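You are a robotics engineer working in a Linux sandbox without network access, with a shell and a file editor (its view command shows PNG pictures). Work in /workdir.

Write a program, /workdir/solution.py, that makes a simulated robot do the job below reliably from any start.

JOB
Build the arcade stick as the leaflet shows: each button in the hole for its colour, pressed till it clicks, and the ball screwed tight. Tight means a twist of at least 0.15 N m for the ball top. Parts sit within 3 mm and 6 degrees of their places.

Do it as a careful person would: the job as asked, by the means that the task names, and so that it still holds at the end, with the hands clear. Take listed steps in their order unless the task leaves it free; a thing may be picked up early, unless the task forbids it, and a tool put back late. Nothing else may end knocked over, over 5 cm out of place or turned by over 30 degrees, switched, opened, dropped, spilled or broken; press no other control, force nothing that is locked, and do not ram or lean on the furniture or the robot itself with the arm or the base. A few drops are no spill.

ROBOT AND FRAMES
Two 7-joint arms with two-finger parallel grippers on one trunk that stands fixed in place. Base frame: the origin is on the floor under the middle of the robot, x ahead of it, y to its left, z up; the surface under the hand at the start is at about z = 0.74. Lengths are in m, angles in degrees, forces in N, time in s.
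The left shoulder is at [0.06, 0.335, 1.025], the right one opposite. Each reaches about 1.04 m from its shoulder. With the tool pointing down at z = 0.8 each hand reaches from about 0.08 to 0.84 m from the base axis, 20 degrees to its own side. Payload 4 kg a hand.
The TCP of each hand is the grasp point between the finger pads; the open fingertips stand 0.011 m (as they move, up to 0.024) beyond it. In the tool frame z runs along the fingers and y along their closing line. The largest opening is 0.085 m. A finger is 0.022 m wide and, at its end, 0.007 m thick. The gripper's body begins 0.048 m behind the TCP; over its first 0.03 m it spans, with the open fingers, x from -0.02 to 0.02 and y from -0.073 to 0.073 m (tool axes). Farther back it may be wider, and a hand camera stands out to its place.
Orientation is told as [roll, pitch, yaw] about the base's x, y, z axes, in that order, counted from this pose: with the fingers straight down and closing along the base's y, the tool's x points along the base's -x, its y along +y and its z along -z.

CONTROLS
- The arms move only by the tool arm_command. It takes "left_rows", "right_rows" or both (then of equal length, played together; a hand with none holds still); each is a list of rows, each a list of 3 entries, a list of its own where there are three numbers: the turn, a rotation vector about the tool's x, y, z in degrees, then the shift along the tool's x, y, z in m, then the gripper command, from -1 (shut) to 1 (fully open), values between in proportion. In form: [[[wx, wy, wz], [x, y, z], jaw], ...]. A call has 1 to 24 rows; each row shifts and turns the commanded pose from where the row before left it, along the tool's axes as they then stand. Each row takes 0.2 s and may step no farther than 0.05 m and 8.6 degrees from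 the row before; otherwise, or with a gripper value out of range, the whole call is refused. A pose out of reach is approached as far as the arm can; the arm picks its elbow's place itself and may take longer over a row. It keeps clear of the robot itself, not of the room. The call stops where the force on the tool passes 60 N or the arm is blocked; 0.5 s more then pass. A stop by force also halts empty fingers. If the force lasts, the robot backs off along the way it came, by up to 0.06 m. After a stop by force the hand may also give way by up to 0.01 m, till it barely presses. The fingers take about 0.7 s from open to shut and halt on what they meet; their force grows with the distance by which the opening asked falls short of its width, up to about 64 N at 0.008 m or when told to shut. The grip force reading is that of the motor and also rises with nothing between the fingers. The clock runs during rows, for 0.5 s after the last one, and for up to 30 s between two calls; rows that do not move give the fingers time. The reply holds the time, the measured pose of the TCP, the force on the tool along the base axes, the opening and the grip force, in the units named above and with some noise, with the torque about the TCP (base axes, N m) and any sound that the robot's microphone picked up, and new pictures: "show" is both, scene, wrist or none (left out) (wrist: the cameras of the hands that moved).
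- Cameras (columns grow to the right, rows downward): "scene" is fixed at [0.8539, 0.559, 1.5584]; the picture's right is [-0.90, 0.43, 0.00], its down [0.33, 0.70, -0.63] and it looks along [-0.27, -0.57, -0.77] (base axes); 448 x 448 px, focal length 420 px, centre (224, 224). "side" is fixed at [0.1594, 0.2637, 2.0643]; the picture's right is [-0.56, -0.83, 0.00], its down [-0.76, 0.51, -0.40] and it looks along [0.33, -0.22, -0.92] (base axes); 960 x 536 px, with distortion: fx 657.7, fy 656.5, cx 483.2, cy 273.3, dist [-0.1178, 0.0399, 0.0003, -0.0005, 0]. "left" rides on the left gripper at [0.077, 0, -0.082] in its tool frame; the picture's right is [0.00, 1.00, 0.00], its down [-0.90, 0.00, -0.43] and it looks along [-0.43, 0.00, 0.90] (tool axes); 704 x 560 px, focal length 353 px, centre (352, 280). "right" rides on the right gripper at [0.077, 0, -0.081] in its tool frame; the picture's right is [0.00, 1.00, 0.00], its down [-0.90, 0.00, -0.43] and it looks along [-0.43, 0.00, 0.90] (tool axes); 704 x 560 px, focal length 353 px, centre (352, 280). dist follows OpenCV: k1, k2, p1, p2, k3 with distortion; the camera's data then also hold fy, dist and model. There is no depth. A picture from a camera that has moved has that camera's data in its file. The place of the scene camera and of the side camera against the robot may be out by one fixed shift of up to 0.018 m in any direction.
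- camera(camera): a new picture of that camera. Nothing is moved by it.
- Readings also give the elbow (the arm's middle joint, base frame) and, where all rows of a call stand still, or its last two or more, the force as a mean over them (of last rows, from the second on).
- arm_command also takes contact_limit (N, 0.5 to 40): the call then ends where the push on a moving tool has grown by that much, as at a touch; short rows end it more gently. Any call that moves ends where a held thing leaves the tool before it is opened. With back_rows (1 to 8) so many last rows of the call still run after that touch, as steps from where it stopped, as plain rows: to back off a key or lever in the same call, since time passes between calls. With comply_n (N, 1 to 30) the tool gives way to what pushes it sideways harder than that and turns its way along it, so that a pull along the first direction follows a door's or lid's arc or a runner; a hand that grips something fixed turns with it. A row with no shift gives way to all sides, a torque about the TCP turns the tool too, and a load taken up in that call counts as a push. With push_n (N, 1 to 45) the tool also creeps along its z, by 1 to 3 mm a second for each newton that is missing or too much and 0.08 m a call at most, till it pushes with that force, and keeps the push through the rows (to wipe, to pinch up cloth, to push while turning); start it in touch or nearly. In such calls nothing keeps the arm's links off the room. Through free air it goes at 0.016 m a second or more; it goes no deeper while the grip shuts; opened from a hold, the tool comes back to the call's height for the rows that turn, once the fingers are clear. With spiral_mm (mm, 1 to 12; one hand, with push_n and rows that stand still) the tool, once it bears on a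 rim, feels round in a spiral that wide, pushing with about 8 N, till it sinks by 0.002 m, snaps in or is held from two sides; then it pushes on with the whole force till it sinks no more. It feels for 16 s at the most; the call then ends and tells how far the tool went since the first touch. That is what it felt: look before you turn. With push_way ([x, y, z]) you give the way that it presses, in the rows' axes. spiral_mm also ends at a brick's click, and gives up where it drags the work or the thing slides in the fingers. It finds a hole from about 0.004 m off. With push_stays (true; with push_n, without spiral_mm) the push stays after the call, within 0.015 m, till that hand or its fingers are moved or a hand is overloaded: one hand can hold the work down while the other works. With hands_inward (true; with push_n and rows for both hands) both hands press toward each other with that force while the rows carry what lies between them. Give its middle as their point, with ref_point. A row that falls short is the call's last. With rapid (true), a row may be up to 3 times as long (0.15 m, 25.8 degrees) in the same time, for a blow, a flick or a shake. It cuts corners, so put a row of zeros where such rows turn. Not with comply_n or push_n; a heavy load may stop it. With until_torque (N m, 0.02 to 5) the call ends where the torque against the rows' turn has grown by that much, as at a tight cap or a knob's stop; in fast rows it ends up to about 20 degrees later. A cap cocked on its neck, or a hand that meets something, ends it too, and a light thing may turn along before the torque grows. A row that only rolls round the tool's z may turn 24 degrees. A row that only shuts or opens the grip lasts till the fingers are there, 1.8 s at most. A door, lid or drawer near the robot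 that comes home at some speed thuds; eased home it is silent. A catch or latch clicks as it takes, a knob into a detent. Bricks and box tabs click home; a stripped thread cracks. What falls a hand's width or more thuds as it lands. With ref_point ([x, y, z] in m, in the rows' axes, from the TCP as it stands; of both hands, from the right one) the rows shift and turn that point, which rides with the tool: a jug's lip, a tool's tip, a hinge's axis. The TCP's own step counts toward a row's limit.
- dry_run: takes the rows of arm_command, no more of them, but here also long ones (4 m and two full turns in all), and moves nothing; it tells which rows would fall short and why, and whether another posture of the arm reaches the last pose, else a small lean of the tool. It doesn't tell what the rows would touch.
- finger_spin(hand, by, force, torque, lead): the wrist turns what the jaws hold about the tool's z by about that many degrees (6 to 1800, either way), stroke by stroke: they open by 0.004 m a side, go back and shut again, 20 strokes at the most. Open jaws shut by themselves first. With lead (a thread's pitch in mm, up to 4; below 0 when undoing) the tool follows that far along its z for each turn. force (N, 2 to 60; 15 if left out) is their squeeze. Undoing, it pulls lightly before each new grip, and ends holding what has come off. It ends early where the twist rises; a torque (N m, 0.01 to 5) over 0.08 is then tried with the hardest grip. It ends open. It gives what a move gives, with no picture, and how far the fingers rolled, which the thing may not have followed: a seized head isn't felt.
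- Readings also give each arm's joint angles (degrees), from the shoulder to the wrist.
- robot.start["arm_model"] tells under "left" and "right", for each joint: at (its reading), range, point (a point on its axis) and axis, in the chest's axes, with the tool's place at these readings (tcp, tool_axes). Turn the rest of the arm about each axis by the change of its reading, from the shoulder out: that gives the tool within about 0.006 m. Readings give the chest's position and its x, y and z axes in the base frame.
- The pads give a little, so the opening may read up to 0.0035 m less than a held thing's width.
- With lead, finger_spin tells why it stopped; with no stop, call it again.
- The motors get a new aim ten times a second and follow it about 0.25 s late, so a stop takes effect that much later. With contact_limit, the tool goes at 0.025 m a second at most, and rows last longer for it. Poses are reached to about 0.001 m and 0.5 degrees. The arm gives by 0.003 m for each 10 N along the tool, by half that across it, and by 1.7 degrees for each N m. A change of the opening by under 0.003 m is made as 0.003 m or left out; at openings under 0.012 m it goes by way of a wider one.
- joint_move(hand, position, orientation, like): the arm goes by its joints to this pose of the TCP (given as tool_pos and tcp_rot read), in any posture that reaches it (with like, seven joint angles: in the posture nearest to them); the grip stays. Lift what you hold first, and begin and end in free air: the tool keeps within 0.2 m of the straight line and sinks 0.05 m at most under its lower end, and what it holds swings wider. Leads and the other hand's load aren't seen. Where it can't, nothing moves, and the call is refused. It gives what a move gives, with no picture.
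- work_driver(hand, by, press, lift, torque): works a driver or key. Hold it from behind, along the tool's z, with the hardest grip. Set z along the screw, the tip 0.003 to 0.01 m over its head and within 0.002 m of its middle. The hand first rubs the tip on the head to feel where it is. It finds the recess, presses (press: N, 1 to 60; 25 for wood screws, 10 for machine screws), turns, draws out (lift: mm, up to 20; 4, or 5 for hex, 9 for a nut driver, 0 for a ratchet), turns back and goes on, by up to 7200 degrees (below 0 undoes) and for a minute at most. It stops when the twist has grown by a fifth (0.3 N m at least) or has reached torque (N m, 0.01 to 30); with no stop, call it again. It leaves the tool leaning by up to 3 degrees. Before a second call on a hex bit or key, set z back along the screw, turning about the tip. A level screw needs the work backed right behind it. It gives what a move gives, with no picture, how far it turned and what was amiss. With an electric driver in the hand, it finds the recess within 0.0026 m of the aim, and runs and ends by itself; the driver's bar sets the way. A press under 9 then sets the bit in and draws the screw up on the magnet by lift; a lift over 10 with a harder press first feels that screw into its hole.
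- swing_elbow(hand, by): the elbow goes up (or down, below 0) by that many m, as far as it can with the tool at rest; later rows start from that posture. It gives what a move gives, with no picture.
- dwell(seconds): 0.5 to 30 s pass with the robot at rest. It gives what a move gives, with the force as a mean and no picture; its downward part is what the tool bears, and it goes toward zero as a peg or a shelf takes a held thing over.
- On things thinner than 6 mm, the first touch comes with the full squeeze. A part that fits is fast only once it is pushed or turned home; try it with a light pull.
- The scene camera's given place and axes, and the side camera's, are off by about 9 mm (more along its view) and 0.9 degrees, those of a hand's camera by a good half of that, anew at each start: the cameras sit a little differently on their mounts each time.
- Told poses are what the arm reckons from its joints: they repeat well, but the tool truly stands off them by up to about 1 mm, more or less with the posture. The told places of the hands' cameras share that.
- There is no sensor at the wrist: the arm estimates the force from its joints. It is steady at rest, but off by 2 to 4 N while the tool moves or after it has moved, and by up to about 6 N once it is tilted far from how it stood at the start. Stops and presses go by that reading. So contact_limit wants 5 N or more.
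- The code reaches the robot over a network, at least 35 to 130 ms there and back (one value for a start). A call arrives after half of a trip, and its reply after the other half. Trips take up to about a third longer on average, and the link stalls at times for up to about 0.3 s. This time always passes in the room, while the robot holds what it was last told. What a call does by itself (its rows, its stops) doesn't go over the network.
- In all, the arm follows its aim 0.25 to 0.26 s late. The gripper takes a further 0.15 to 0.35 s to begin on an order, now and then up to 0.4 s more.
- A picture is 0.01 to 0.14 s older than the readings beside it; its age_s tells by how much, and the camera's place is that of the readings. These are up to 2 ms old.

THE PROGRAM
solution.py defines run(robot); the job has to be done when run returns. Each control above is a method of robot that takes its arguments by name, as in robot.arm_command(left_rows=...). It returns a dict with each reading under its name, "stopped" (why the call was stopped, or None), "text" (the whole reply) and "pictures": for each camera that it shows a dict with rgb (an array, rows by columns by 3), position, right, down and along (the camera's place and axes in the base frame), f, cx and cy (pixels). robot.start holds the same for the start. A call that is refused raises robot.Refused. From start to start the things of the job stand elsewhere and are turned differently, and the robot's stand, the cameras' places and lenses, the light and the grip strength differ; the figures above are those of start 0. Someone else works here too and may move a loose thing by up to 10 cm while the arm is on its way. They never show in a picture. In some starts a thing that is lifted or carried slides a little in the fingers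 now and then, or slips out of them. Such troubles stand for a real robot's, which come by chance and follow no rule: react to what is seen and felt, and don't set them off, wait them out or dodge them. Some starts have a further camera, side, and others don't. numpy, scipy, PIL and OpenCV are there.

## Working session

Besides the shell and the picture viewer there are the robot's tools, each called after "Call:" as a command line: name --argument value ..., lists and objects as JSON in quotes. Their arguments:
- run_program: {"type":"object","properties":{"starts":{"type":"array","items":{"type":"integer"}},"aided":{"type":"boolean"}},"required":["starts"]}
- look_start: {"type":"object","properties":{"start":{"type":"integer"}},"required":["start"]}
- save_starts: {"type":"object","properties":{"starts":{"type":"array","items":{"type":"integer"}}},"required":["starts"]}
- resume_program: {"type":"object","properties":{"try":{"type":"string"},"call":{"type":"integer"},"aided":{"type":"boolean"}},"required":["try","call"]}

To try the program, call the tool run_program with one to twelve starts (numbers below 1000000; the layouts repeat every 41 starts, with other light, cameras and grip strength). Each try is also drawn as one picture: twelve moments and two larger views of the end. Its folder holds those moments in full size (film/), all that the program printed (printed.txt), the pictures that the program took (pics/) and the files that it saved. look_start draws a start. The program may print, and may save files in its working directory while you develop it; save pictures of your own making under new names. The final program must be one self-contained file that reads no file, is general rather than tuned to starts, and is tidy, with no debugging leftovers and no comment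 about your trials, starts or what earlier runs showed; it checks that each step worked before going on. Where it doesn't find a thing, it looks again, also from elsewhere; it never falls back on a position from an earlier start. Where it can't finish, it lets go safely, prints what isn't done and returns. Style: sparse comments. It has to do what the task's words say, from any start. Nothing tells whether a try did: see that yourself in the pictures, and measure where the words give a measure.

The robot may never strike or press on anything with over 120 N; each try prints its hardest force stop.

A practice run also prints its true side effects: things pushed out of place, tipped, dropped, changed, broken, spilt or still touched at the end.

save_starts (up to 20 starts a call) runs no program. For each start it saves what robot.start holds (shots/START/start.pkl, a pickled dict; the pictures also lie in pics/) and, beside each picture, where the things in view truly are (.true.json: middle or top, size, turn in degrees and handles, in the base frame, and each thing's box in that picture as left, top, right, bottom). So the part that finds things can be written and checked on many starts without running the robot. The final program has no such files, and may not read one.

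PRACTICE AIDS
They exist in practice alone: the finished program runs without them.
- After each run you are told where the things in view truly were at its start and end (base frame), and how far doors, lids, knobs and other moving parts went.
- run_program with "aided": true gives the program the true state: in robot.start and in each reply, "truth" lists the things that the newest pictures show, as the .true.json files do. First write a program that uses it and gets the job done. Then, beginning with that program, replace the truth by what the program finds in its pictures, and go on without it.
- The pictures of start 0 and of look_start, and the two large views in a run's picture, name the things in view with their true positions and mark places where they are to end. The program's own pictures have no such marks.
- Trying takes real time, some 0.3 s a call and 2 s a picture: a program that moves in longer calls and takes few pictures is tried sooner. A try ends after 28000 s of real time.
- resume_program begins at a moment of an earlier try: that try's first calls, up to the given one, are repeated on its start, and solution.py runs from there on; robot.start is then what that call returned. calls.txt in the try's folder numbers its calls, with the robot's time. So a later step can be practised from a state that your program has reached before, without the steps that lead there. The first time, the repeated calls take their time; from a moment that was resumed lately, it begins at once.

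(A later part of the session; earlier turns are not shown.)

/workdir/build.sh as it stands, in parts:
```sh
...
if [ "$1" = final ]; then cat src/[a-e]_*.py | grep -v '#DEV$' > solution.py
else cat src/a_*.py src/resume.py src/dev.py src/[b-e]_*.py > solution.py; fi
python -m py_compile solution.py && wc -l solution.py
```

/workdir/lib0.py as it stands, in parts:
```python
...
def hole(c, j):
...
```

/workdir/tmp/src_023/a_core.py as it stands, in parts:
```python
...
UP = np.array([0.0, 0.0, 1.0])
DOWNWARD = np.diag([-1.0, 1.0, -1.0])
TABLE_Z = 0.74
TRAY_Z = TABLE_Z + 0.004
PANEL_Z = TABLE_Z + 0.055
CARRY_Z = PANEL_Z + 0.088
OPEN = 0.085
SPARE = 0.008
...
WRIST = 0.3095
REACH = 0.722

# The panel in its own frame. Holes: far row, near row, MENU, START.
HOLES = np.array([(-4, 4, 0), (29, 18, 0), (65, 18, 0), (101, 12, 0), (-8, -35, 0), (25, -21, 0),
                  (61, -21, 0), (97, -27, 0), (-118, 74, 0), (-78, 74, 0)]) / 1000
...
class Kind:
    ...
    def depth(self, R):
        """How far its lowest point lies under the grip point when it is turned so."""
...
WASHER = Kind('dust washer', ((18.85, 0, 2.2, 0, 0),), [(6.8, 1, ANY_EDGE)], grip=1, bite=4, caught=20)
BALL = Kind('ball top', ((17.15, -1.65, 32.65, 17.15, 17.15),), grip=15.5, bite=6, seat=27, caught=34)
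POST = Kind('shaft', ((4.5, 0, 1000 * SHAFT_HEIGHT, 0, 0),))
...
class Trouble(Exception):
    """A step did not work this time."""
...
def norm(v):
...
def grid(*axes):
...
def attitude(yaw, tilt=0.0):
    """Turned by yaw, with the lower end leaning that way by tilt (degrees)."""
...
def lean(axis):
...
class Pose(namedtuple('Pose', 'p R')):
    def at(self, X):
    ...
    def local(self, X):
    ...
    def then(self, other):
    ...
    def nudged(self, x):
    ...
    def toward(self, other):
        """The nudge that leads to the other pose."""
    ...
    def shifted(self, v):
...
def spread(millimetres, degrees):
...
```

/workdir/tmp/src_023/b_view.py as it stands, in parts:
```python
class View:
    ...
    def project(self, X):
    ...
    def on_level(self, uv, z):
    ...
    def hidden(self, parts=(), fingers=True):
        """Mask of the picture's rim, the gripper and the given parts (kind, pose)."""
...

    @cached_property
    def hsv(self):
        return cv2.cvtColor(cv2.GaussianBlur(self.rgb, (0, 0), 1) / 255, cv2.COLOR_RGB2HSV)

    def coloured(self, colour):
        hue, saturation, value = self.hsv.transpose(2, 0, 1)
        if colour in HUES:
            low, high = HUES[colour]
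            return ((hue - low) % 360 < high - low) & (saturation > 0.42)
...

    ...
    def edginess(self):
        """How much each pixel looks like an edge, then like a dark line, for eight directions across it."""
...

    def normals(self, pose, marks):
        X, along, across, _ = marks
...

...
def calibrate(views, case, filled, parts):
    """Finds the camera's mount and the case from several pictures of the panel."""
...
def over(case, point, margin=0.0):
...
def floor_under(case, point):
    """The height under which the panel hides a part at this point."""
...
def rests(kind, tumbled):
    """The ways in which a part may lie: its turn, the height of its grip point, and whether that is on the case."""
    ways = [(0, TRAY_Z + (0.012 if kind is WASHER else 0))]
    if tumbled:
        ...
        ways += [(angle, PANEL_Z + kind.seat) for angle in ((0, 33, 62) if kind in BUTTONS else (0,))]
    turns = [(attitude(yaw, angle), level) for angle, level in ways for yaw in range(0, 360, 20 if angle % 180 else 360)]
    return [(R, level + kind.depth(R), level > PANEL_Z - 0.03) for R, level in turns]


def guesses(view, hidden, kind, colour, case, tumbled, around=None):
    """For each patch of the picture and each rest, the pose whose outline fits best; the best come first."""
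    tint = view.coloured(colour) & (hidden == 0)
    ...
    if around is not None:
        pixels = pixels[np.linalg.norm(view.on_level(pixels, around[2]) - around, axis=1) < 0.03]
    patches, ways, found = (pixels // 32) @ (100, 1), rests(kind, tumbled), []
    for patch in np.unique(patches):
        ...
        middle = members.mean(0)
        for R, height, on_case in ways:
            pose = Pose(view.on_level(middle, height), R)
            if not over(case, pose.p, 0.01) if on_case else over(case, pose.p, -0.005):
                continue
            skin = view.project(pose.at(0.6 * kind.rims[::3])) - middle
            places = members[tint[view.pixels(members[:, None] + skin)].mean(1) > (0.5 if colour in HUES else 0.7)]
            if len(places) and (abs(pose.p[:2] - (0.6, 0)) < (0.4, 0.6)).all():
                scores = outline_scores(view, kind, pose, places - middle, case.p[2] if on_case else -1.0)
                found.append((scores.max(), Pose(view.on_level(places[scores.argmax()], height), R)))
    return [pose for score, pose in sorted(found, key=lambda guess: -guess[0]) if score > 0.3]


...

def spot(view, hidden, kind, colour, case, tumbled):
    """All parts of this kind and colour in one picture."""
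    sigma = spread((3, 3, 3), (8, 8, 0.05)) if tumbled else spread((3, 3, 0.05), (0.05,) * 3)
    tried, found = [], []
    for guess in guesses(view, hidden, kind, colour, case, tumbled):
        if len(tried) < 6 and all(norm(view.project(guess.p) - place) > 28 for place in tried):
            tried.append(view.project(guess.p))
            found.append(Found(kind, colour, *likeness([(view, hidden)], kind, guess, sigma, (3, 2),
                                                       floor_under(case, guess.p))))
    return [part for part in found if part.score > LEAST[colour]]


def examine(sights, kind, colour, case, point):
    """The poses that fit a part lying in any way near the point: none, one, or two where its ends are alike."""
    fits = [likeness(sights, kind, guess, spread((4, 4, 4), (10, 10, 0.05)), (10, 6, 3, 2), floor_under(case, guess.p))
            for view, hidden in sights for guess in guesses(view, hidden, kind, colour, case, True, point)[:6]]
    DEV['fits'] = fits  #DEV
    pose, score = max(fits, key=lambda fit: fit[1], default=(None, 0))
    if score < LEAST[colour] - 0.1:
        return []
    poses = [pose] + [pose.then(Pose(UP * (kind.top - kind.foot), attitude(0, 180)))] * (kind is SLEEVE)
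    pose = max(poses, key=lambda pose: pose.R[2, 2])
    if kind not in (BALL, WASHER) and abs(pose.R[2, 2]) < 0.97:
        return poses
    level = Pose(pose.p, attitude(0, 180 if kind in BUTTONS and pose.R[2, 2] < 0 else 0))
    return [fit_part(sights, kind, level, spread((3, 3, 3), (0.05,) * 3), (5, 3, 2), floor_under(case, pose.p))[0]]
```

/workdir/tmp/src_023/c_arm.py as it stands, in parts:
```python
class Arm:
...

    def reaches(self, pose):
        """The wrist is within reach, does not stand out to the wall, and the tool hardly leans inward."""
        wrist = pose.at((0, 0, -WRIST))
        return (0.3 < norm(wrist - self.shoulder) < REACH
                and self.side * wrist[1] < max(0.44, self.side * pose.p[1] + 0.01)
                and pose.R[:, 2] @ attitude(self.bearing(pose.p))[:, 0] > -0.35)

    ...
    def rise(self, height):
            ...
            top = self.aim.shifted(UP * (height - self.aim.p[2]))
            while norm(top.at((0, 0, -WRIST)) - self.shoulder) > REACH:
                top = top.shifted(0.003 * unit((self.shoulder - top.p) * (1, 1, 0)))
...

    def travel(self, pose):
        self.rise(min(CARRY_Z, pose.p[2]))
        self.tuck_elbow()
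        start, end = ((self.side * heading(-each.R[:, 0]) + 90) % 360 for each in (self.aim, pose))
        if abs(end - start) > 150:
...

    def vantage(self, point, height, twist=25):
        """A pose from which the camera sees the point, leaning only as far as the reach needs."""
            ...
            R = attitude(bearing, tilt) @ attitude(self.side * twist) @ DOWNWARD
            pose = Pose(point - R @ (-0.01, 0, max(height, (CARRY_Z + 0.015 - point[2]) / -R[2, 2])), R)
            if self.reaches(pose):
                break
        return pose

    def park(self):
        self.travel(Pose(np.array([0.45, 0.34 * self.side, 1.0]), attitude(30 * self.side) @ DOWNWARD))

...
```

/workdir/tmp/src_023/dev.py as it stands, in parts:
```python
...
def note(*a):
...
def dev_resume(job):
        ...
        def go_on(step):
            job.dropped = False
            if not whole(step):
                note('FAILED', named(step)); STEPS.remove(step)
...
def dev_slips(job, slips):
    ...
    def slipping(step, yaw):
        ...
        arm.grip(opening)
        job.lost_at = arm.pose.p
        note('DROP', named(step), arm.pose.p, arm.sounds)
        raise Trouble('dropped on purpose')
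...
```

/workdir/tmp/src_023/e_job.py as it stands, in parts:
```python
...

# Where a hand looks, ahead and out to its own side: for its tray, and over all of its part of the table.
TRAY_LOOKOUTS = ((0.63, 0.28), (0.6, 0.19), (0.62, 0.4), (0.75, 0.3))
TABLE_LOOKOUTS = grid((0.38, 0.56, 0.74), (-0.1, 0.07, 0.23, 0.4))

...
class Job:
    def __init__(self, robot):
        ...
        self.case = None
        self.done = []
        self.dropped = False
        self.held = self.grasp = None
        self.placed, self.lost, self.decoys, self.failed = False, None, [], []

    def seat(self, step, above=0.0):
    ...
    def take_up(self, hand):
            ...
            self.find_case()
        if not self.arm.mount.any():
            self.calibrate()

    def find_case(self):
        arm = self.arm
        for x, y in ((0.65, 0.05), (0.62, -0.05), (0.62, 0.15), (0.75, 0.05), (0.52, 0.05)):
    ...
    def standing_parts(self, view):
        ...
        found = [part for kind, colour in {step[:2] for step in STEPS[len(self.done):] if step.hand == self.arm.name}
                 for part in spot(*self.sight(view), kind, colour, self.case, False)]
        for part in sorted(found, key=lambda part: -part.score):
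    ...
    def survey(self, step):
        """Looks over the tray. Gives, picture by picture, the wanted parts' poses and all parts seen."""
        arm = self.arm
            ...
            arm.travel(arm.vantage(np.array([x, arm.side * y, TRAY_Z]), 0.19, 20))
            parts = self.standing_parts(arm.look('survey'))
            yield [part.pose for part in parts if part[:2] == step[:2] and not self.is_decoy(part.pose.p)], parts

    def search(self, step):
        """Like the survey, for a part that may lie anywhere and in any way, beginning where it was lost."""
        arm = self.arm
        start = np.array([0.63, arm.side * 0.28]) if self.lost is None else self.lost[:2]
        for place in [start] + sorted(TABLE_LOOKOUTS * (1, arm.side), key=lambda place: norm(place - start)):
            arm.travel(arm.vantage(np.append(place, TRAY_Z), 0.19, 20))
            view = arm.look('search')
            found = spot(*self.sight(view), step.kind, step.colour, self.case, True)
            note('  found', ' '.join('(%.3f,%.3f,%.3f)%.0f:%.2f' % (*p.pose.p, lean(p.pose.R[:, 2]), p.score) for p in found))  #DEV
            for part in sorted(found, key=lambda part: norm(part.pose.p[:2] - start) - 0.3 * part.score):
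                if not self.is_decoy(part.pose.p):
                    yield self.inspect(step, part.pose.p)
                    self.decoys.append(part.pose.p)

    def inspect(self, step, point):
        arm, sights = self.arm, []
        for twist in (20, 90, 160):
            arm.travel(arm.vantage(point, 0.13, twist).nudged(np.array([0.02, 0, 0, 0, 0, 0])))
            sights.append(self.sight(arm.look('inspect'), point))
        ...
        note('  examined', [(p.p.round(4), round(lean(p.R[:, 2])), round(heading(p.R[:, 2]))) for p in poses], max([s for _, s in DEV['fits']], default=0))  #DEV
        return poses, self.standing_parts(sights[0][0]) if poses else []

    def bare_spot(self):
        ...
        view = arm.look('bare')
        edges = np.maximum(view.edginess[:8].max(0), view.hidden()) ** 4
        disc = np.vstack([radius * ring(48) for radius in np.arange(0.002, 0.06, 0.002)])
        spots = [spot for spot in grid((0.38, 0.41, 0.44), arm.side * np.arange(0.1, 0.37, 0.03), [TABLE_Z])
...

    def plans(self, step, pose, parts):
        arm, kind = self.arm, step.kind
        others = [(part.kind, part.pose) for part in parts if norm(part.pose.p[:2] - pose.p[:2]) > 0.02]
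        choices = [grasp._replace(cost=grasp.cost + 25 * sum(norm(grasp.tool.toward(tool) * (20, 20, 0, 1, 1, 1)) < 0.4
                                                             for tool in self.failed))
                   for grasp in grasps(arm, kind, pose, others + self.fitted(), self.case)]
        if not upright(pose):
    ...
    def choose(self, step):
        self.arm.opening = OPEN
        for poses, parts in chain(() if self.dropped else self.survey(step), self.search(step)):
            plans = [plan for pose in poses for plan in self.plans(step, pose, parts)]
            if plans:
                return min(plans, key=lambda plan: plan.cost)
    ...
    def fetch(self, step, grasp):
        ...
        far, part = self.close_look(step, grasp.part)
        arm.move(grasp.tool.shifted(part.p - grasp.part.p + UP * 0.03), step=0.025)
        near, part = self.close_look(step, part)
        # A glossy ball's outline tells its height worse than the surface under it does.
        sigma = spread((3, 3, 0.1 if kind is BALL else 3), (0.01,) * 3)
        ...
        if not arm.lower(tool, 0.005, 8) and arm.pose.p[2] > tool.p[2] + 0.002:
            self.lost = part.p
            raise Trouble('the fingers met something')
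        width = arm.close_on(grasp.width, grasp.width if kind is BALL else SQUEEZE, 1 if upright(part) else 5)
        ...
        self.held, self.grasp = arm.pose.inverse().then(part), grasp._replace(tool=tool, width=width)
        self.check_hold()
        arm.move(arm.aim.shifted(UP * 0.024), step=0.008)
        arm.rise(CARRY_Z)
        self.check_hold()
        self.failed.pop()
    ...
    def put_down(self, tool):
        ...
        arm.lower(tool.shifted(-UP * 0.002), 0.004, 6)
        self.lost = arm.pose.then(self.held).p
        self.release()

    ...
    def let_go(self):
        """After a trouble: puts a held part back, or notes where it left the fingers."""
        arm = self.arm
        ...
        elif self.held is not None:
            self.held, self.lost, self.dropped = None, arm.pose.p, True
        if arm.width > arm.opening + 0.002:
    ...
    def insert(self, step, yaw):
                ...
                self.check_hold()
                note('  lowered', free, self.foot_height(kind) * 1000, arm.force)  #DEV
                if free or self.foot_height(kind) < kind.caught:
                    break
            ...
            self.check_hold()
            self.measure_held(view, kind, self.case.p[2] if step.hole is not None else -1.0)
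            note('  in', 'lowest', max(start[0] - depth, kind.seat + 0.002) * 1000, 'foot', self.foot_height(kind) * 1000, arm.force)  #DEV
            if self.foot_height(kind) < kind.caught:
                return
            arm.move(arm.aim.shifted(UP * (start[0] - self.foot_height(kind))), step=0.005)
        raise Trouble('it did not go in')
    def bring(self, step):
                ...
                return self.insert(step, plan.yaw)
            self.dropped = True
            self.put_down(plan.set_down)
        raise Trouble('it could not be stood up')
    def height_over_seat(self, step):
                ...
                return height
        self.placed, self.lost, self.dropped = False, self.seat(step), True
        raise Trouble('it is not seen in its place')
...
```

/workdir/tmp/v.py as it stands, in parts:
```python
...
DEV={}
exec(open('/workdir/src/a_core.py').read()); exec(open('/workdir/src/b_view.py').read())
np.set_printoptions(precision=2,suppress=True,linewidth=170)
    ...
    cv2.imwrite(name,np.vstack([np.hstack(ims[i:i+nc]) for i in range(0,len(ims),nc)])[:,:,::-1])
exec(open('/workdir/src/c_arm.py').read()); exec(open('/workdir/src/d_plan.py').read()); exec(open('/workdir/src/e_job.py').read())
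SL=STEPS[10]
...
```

View /workdir/tmp/a.png

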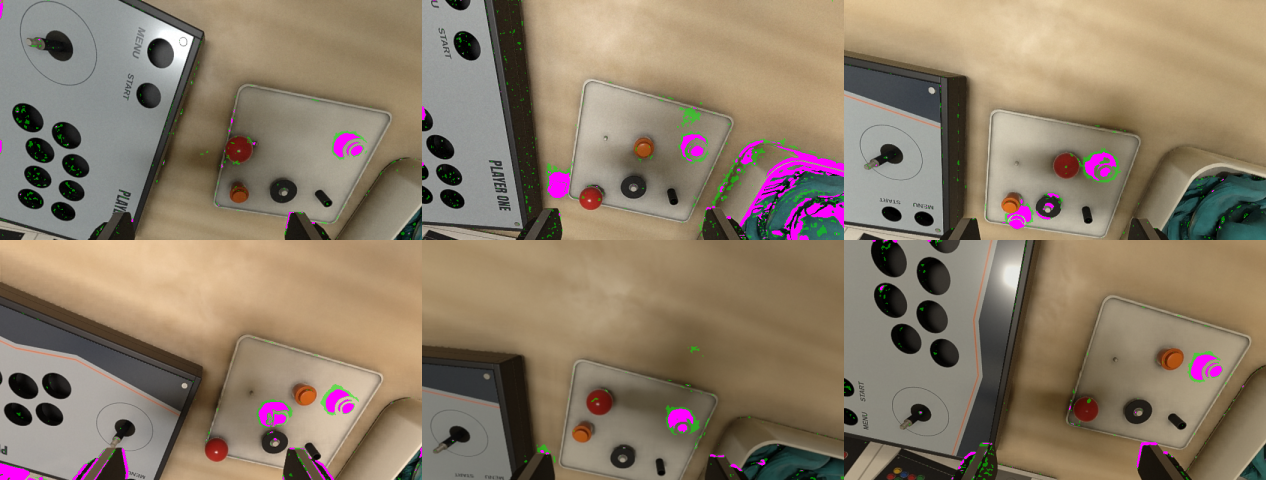

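```bash
cd /workdir
python - <<'E'
def edit(p, *pairs):
    s=open(p).read()
    for a,b in pairs:
        assert s.count(a)==1,(p,a,s.count(a))
        s=s.replace(a,b)
    open(p,'w').write(s)

edit('src/a_core.py',
("REACH = 0.722\n","REACH = 0.722\nPARKS = {1: (0.42, 0.46, 1.0), -1: (0.42, -0.36, 1.0)}\nPOSTURE = [-20, 15, -15, 100, 5, 68, 145]\n"),
("seat=27, caught=34)","seat=27, caught=33.5)"))

edit('src/b_view.py',
("""    def normals(self, pose, marks):""",
"""    @cached_property
    def clutter(self):
        return cv2.GaussianBlur(self.edginess[:8].max(0) ** 4, (0, 0), 2)

    def clutter_at(self, points):
        return self.clutter[self.pixels(self.project(points))]

    def normals(self, pose, marks):"""),
('''    """The ways in which a part may lie: its turn, the height of its grip point, and whether that is on the case."""
''','''    """The ways in which a part may lie: its turn and the level of its lowest point."""
'''),
("""    turns = [(attitude(yaw, angle), level) for angle, level in ways for yaw in range(0, 360, 20 if angle % 180 else 360)]
    return [(R, level + kind.depth(R), level > PANEL_Z - 0.03) for R, level in turns]
""",'''    return [(attitude(yaw, angle), level) for angle, level in ways for yaw in range(0, 360, 20 if angle % 180 else 360)]


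def bears(case, point, level):
    """Whether a part at about this point can reach down to that level: the table, the panel or into a hole."""
    if level < PANEL_Z - 0.03:
        return not over(case, point, -0.005)
    if level < PANEL_Z:
        return np.linalg.norm((HOLES - case.local(point))[:, :2], axis=1).min() < 0.022
    return over(case, point, 0.01)
'''),
("def guesses(view, hidden, kind, colour, case, tumbled, around=None):\n    \"\"\"For each patch of the picture and each rest, the pose whose outline fits best; the best come first.\"\"\"",
 "def guesses(view, hidden, kind, colour, case, around=None):\n    \"\"\"For each patch of the picture the pose whose outline fits best, the best first. The part is taken to stand\n    in a tray, or to lie in any way around the given point.\"\"\""),
("- around, axis=1) < 0.03]","- around, axis=1) < 0.022]"),
("""    patches, ways, found = (pixels // 32) @ (100, 1), rests(kind, tumbled), []""","""    patches, ways, found = (pixels // 32) @ (100, 1), rests(kind, around is not None), []"""),
("""        for R, height, on_case in ways:
            pose = Pose(view.on_level(middle, height), R)
            if not over(case, pose.p, 0.01) if on_case else over(case, pose.p, -0.005):
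                continue
""","""        for R, level in ways:
            pose = Pose(view.on_level(middle, level + kind.depth(R)), R)
            if not bears(case, pose.p, level):
                continue
"""),
("""                scores = outline_scores(view, kind, pose, places - middle, case.p[2] if on_case else -1.0)
                found.append((scores.max(), Pose(view.on_level(places[scores.argmax()], height), R)))""",
"""                scores = outline_scores(view, kind, pose, places - middle, case.p[2] if level > PANEL_Z - 0.03 else -1)
                found.append((scores.max(), Pose(view.on_level(places[scores.argmax()], pose.p[2]), R)))"""),
('''def spot(view, hidden, kind, colour, case, tumbled):
    """All parts of this kind and colour in one picture."""
    sigma = spread((3, 3, 3), (8, 8, 0.05)) if tumbled else spread((3, 3, 0.05), (0.05,) * 3)
    tried, found = [], []
    for guess in guesses(view, hidden, kind, colour, case, tumbled):''','''def spot(view, hidden, kind, colour, case):
    """All standing parts of this kind and colour in one picture."""
    sigma = spread((3, 3, 0.05), (0.05,) * 3)
    tried, found = [], []
    for guess in guesses(view, hidden, kind, colour, case):'''),
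("""            found.append(Found(kind, colour, *likeness([(view, hidden)], kind, guess, sigma, (3, 2),
                                                       floor_under(case, guess.p))))
    return [part for part in found if part.score > LEAST[colour]]
""",'''            found.append(Found(kind, colour, *likeness([(view, hidden)], kind, guess, sigma, (3, 2),
                                                       floor_under(case, guess.p))))
    return [part for part in found if part.score > LEAST[colour]]


def changes(view, before):
    """Where the picture differs from an earlier one from about the same pose, soft shadows aside."""
    pixels = grid(*map(np.arange, view.shape))[:, ::-1]
    source = before.project(view.on_level(pixels, TABLE_Z + 0.02)).reshape(*view.shape, 2).astype(np.float32)
    aligned = cv2.remap(before.rgb, source, None, cv2.INTER_LINEAR, borderMode=cv2.BORDER_REPLICATE)
    old, new = (cv2.GaussianBlur(np.log(rgb + 25), (0, 0), 1.3) for rgb in (aligned, view.rgb))
    old += cv2.medianBlur(np.clip((new - old) * 100 + 128, 0, 255).astype(np.uint8), 81) / 100 - 1.28
    return np.maximum(new - cv2.dilate(old, None), cv2.erode(old, None) - new).max(2) > 0.08


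def newcomers(view, hidden, before, colour, case):
    """The places at which something of this colour has turned up, the clearest first."""
    fresh = changes(view, before) & view.coloured(colour) & (hidden == 0)
    amount = cv2.GaussianBlur(fresh.astype(np.float32), (0, 0), 7)
    rows, columns = np.nonzero((amount > 0.2) & (amount == cv2.dilate(amount, np.ones((21, 21)))))
    weight = (amount * cv2.GaussianBlur(view.clutter, (0, 0), 8))[rows, columns]
    DEV['weights'] = np.sort(weight)[::-1]  #DEV
    peaks = np.column_stack([columns, rows])[np.argsort(-weight)[:4]]
    places = [high if over(case, high) else low
              for high, low in zip(view.on_level(peaks, PANEL_Z + 0.01), view.on_level(peaks, TABLE_Z + 0.013))]
    return [place for place in places if (abs(place[:2] - (0.6, 0)) < (0.3, 0.55)).all()]
'''),
("guesses(view, hidden, kind, colour, case, True, point)[:6]]","guesses(view, hidden, kind, colour, case, point)[:6]]"),
("    if score < LEAST[colour] - 0.1:","    if score < LEAST[colour]:"),
)

edit('src/c_arm.py',
('''        """The wrist is within reach, does not stand out to the wall, and the tool hardly leans inward."""''',
 '''        """The wrist is within reach and off the wall, the hand off the parked one, and it hardly leans inward."""'''),
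("max(0.44, self.side * pose.p[1] + 0.01)\n","max(0.38, self.side * pose.p[1] + 0.01)\n                and norm((pose.at((0.05, 0, 0)) - PARKS[-self.side])[:2]) > 0.18\n"),
("""    def travel(self, pose):
        self.rise(min(CARRY_Z, pose.p[2]))
        self.tuck_elbow()
""",'''    def unwind(self):
        """Goes by the joints to the usual posture, if a joint has wound the other way round."""
        joints = self.reading('joint angles')
        if abs(joints[2]) > 90 or abs(joints[4]) > 110 or joints[6] < -60:
            self.rise(CARRY_Z + 0.09)
            self.call(self.robot.joint_move, hand=self.name, position=[0.48, 0.3 * self.side, 1.0],
                      orientation=[0, 0, 25 * self.side], like=POSTURE)
            self.aim = self.pose

    def travel(self, pose):
        self.rise(min(CARRY_Z, pose.p[2]))
        self.unwind()
        self.tuck_elbow()
'''),
("""            if self.reaches(pose):
                break
        return pose
""","""            if self.reaches(pose):
                return pose
        raise Trouble(f'the {self.name} hand cannot look there')
"""),
("Pose(np.array([0.45, 0.34 * self.side, 1.0]), attitude(30 * self.side) @ DOWNWARD)","Pose(np.array(PARKS[self.side]), attitude(40 * self.side) @ DOWNWARD)"),
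)

edit('src/e_job.py',
("TABLE_LOOKOUTS = grid((0.38, 0.56, 0.74), (-0.1, 0.07, 0.23, 0.4))","TABLE_LOOKOUTS = ((0.72, 0.22), (0.45, 0.22), (0.45, -0.08), (0.7, -0.08))"),
("for its tray, and over all of its part of the table.","for its tray, and over the whole table."),
("""        self.done = []
        self.dropped = False
        self.held = self.grasp = None
        self.placed, self.lost, self.decoys, self.failed = False, None, [], []
""","""        self.done, self.before = [], {}
        self.held = self.grasp = None
        self.begin_step()

    def begin_step(self):
        self.placed = self.fallen = False
        self.last_place, self.decoys, self.failed = None, [], []
"""),
("""        if not self.arm.mount.any():
            self.calibrate()
""","""        if not self.arm.mount.any():
            self.calibrate()
        if hand not in self.before:
            self.before[hand] = list(self.overviews())
"""),
("kind, colour, self.case, False)]","kind, colour, self.case)]"),
('''Gives, picture by picture, the wanted parts' poses and all parts seen."""''','''Gives, picture by picture, the wanted parts' poses, all parts seen and the views."""'''),
("""            parts = self.standing_parts(arm.look('survey'))
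            yield [part.pose for part in parts if part[:2] == step[:2] and not self.is_decoy(part.pose.p)], parts
""","""            view = arm.look('survey')
            parts = self.standing_parts(view)
            wanted = [part.pose for part in parts if part[:2] == step[:2] and not self.is_decoy(part.pose.p)]
            yield wanted, parts, [view]

    def overviews(self):
        arm = self.arm
        arm.opening = OPEN
        for x, y in TABLE_LOOKOUTS:
            arm.travel(arm.vantage(np.array([x, arm.side * y, TABLE_Z]), 0.28, 20))
            yield arm.look('overview')
"""),
("""        return poses, self.standing_parts(sights[0][0]) if poses else []
""","""        self.last_place = poses[0].p if poses else None
        return poses, self.standing_parts(sights[0][0]) if poses else [], [view for view, _ in sights]
"""),
("""        edges = np.maximum(view.edginess[:8].max(0), view.hidden()) ** 4
""","""        edges = np.maximum(view.clutter, view.hidden())
"""),
("""    def plans(self, step, pose, parts):
        arm, kind = self.arm, step.kind
        others = [(part.kind, part.pose) for part in parts if norm(part.pose.p[:2] - pose.p[:2]) > 0.02]
        choices = [grasp._replace(cost=grasp.cost + 25 * sum(norm(grasp.tool.toward(tool) * (20, 20, 0, 1, 1, 1)) < 0.4
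                                                             for tool in self.failed))
                   for grasp in""",'''    def doubts(self, grasp, views):
        """A cost for grasps like those that failed, and for fingertips that come down on a rim or a cable."""
        failures = sum(norm(grasp.tool.toward(tool) * (20, 20, 0, 1, 1, 1)) < 0.4 for tool in self.failed)
        points = grasp.tool.at(gripper_points(grasp.width + SPARE))
        low = points[points[:, 2] < TRAY_Z + 0.007]
        return 25 * failures + 25 * np.min([view.clutter_at(low) for view in views], axis=0).max(initial=0)

    def plans(self, step, pose, parts, views):
        arm, kind = self.arm, step.kind
        others = [(part.kind, part.pose) for part in parts if norm(part.pose.p[:2] - pose.p[:2]) > 0.02]
        choices = [grasp._replace(cost=grasp.cost + self.doubts(grasp, views))
                   for grasp in'''),
("""        for poses, parts in chain(() if self.dropped else self.survey(step), self.search(step)):
            plans = [plan for pose in poses for plan in self.plans(step, pose, parts)]
""","""        looks = [self.survey(step), self.search(step)]
        for poses, parts, views in chain(*reversed(looks) if self.fallen else looks):
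            plans = [plan for pose in poses for plan in self.plans(step, pose, parts, views)]
"""),
("""        arm.move(grasp.tool.shifted(part.p - grasp.part.p + UP * 0.03), step=0.025)
        near, part = self.close_look(step, part)
""","""        if not arm.lower(grasp.tool.shifted(part.p - grasp.part.p + UP * 0.03), 0.025, 15):
            raise Trouble('the hand met something')
        near, part = self.close_look(step, part)
        self.last_place, self.decoys = part.p, []
"""),
("""            self.lost = part.p
            raise Trouble('the fingers met something')""","""            raise Trouble('the fingers met something')"""),
("""        self.check_hold()
        self.failed.pop()
""","""        self.check_hold()
        self.failed.pop()
        self.last_place = None
"""),
("        self.lost = arm.pose.then(self.held).p\n","        self.last_place = arm.pose.then(self.held).p\n"),
('''puts a held part back, or notes where it left the fingers."""''','''puts a held part back, or notes that it has left the fingers."""'''),
("            self.held, self.lost, self.dropped = None, arm.pose.p, True","            self.held, self.fallen = None, True"),
("""            self.measure_held(view, kind, self.case.p[2] if step.hole is not None else -1.0)
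""","""            part = self.measure_held(view, kind, self.case.p[2] if step.hole is not None else -1.0)
"""),
("""            if self.foot_height(kind) < kind.caught:
                return
""","""            if self.foot_height(kind) < kind.caught and norm((part.p - self.seat(step))[:2]) < 0.003:
                return
"""),
("self.foot_height(kind) * 1000, arm.force)  #DEV\n            if self.foot_height(kind) < kind.caught and","self.foot_height(kind) * 1000, arm.force, (part.p - self.seat(step))[:2] * 1000)  #DEV\n            if self.foot_height(kind) < kind.caught and"),
("            self.dropped = True\n            self.put_down","            self.fallen = True\n            self.put_down"),
("        self.placed, self.lost, self.dropped = False, self.seat(step), True","        self.placed, self.fallen = False, True"),
("        self.placed, self.lost, self.decoys, self.failed = False, None, [], []\n        other","        self.begin_step()\n        other"),
)
s=open('src/e_job.py').read()
a=s.index("    def search(self, step):"); b=s.index("    def inspect(self, step, point):")
s=s[:a]+'''    def search(self, step):
        """Like the survey, for a part that may lie in any way: where it was last, then where the table has changed."""
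        if self.last_place is not None:
            yield self.inspect(step, self.last_place)
        for view, before in zip(self.overviews(), self.before[self.arm.name]):
            places = newcomers(*self.sight(view), before, step.colour, self.case)
            note('  fresh', *places, DEV['weights'])  #DEV
            for place in places:
                if not self.is_decoy(place):
                    yield self.inspect(step, place)

'''+s[b:]
s=s.replace("""        arm, sights = self.arm, []
        for twist in (20, 90, 160):""","""        arm, sights = self.arm, []
        self.decoys.append(point)
        for twist in (20, 90, 160):""")
open('src/e_job.py','w').write(s)
edit('src/dev.py',("            job.dropped = False\n",""),("        job.lost_at = arm.pose.p\n",""))
E
grep -n 'lost\|dropped' src/[a-e]_*.py; ./build.sh; sed -n '/def search/,/def bare_spot/p' src/e_job.py
```

```text
1461 solution.py
    def search(self, step):
        """Like the survey, for a part that may lie in any way: where it was last, then where the table has changed."""
        if self.last_place is not None:
            yield self.inspect(step, self.last_place)
        for view, before in zip(self.overviews(), self.before[self.arm.name]):
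            places = newcomers(*self.sight(view), before, step.colour, self.case)
            note('  fresh', *places, DEV['weights'])  #DEV
            for place in places:
                if not self.is_decoy(place):
                    yield self.inspect(step, place)

    def inspect(self, step, point):
        arm, sights = self.arm, []
        self.decoys.append(point)
        for twist in (20, 90, 160):
            arm.travel(arm.vantage(point, 0.13, twist).nudged(np.array([0.02, 0, 0, 0, 0, 0])))
            sights.append(self.sight(arm.look('inspect'), point))
        poses = examine(sights, step.kind, step.colour, self.case, point)
        note('  examined', [(p.p.round(4), round(lean(p.R[:, 2])), round(heading(p.R[:, 2]))) for p in poses], max([s for _, s in DEV['fits']], default=0))  #DEV
        self.last_place = poses[0].p if poses else None
        return poses, self.standing_parts(sights[0][0]) if poses else [], [view for view, _ in sights]

    def bare_spot(self):
```

```bash
cd /workdir && cat > tmp/ed.py <<'E'
def edit(p, *pairs):
    s=open(p).read()
    for a,b in pairs:
        assert s.count(a)==1,(p,a,s.count(a))
        s=s.replace(a,b)
    open(p,'w').write(s)
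E
python - <<'E'
exec(open('tmp/ed.py').read())
edit('src/c_arm.py',
("def vantage(self, point, height, twist=25):","def vantage(self, point, height, twist, aside=0.01):"),
("R @ (-0.01, 0, max(","R @ (-aside, 0, max("),
("""            if self.reaches(pose):
                return pose
        raise Trouble(f'the {self.name} hand cannot look there')
""","""            if self.stretch(pose) < REACH:
                break
        return pose
"""),
("""    def reaches(self, pose):""","""    def stretch(self, pose):
        return norm(pose.at((0, 0, -WRIST)) - self.shoulder)

    def reaches(self, pose):"""),
("""        wrist = pose.at((0, 0, -WRIST))
        return (0.3 < norm(wrist - self.shoulder) < REACH
                and self.side * wrist[1] <""","""        return (0.3 < self.stretch(pose) < REACH
                and self.side * pose.at((0, 0, -WRIST))[1] <"""),
("while norm(top.at((0, 0, -WRIST)) - self.shoulder) > REACH:","while self.stretch(top) > REACH:"),
)
edit('src/e_job.py',
("if self.last_place is not None:\n","if self.last_place is not None and not self.is_decoy(self.last_place):\n"),
("""        for twist in (20, 90, 160):
            arm.travel(arm.vantage(point, 0.13, twist).nudged(np.array([0.02, 0, 0, 0, 0, 0])))
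""","""        for pose in filter(arm.reaches, (arm.vantage(point, 0.13, twist, 0.03) for twist in (20, 90, 160))):
            arm.travel(pose)
"""),
("        self.last_place = poses[0].p if poses else None\n","        if poses or not sights:\n            self.last_place = poses[0].p if poses else point\n"),
("""            view = arm.look('survey')
            parts = self.standing_parts(view)
            wanted = [part.pose for part in parts if part[:2] == step[:2] and not self.is_decoy(part.pose.p)]
            yield wanted, parts, [view]
""","""            parts = self.standing_parts(arm.look('survey'))
            yield [part.pose for part in parts if part[:2] == step[:2] and not self.is_decoy(part.pose.p)], parts, []
"""),
('''Gives, picture by picture, the wanted parts' poses, all parts seen and the views."""''','''Gives, picture by picture, the wanted parts' poses, all parts seen and close views."""'''),
("""        return 25 * failures + 25 * np.min([view.clutter_at(low) for view in views], axis=0).max(initial=0)""",
"""        clutter = np.min([view.clutter_at(low) for view in views], axis=0) if views else []
        return 25 * (failures + max(clutter, default=0))"""),
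)
E
./build.sh; cat > tmp/t24.py <<'E'
exec(open('tmp/v.py').read())
class R: pass
worst={}
for s in range(40):
    r=R(); r.start=pickle.load(open(f'shots/{s}/start.pkl','rb')); job=Job(r)
    th=[t for f in glob.glob(f'shots/{s}/pics/*.true.json') for t in json.load(open(f))['things'] if t['name']=='arcade stick'][0]
    job.case=Pose(np.array([*th['middle'][:2],PANEL_Z]),attitude(th.get('turn',th.get('yaw'))))
    for k,step in enumerate(STEPS):
        arm=job.arms[step.hand]; seat=job.seat(step)
        d=min(norm((Pose(seat,attitude(y)@DOWNWARD).at((0.05,0,0))-PARKS[-arm.side])[:2]) for y in arm.yaws(seat)[:22])
        if d<0.22:
            d0=norm((Pose(seat,attitude(arm.yaws(seat)[0])@DOWNWARD).at((0.05,0,0))-PARKS[-arm.side])[:2])
            print(s,k,seat.round(3),round(d,3),round(d0,3))
        job.done.append(step)
for arm in job.arms.values():
    for x,y in TABLE_LOOKOUTS:
        p=arm.vantage(np.array([x,arm.side*y,TABLE_Z]),0.28,20); print(arm.name,p.p,round(lean(-p.R[:,2])),arm.reaches(p))
E
python tmp/t24.py
```

```text
1463 solution.pyTraceback (most recent call last):
  File "/workdir/tmp/t24.py", line 7, in <module>
    job.case=Pose(np.array([*th['middle'][:2],PANEL_Z]),attitude(th.get('turn',th.get('yaw'))))
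                             ~~^^^^^^^^^^
KeyError: 'middle'
```

```bash
cd /workdir && python -c "
import json,glob
print([t for f in glob.glob('shots/0/pics/*.true.json') for t in json.load(open(f))['things'] if t['name']=='arcade stick'][0])"
```

```text
{'name': 'arcade stick', 'centre': [0.602, 0.032, 0.785], 'size': [0.3, 0.21, 0.091], 'yaw': 15.0, 'tilt': 0, 'foot_top_z': [0.74, 0.831], 'box': [421, 221, 545, 386]}
```

```bash
cd /workdir && sed -i "s/th\['middle'\]/th['centre']/" tmp/t24.py && python tmp/t24.py
```

```text
21 0 [ 0.48 -0.11  0.8 ] 0.21 0.276
left [0.69 0.22 1.02] 5 True
left [0.44 0.22 1.02] 0 True
left [ 0.44 -0.08  1.02] 0 True
left [ 0.65 -0.05  1.01] 10 True
right [ 0.69 -0.22  1.02] 5 True
right [ 0.44 -0.22  1.02] 0 True
right [0.44 0.08 1.02] 0 True
right [0.65 0.05 1.01] 10 True
```

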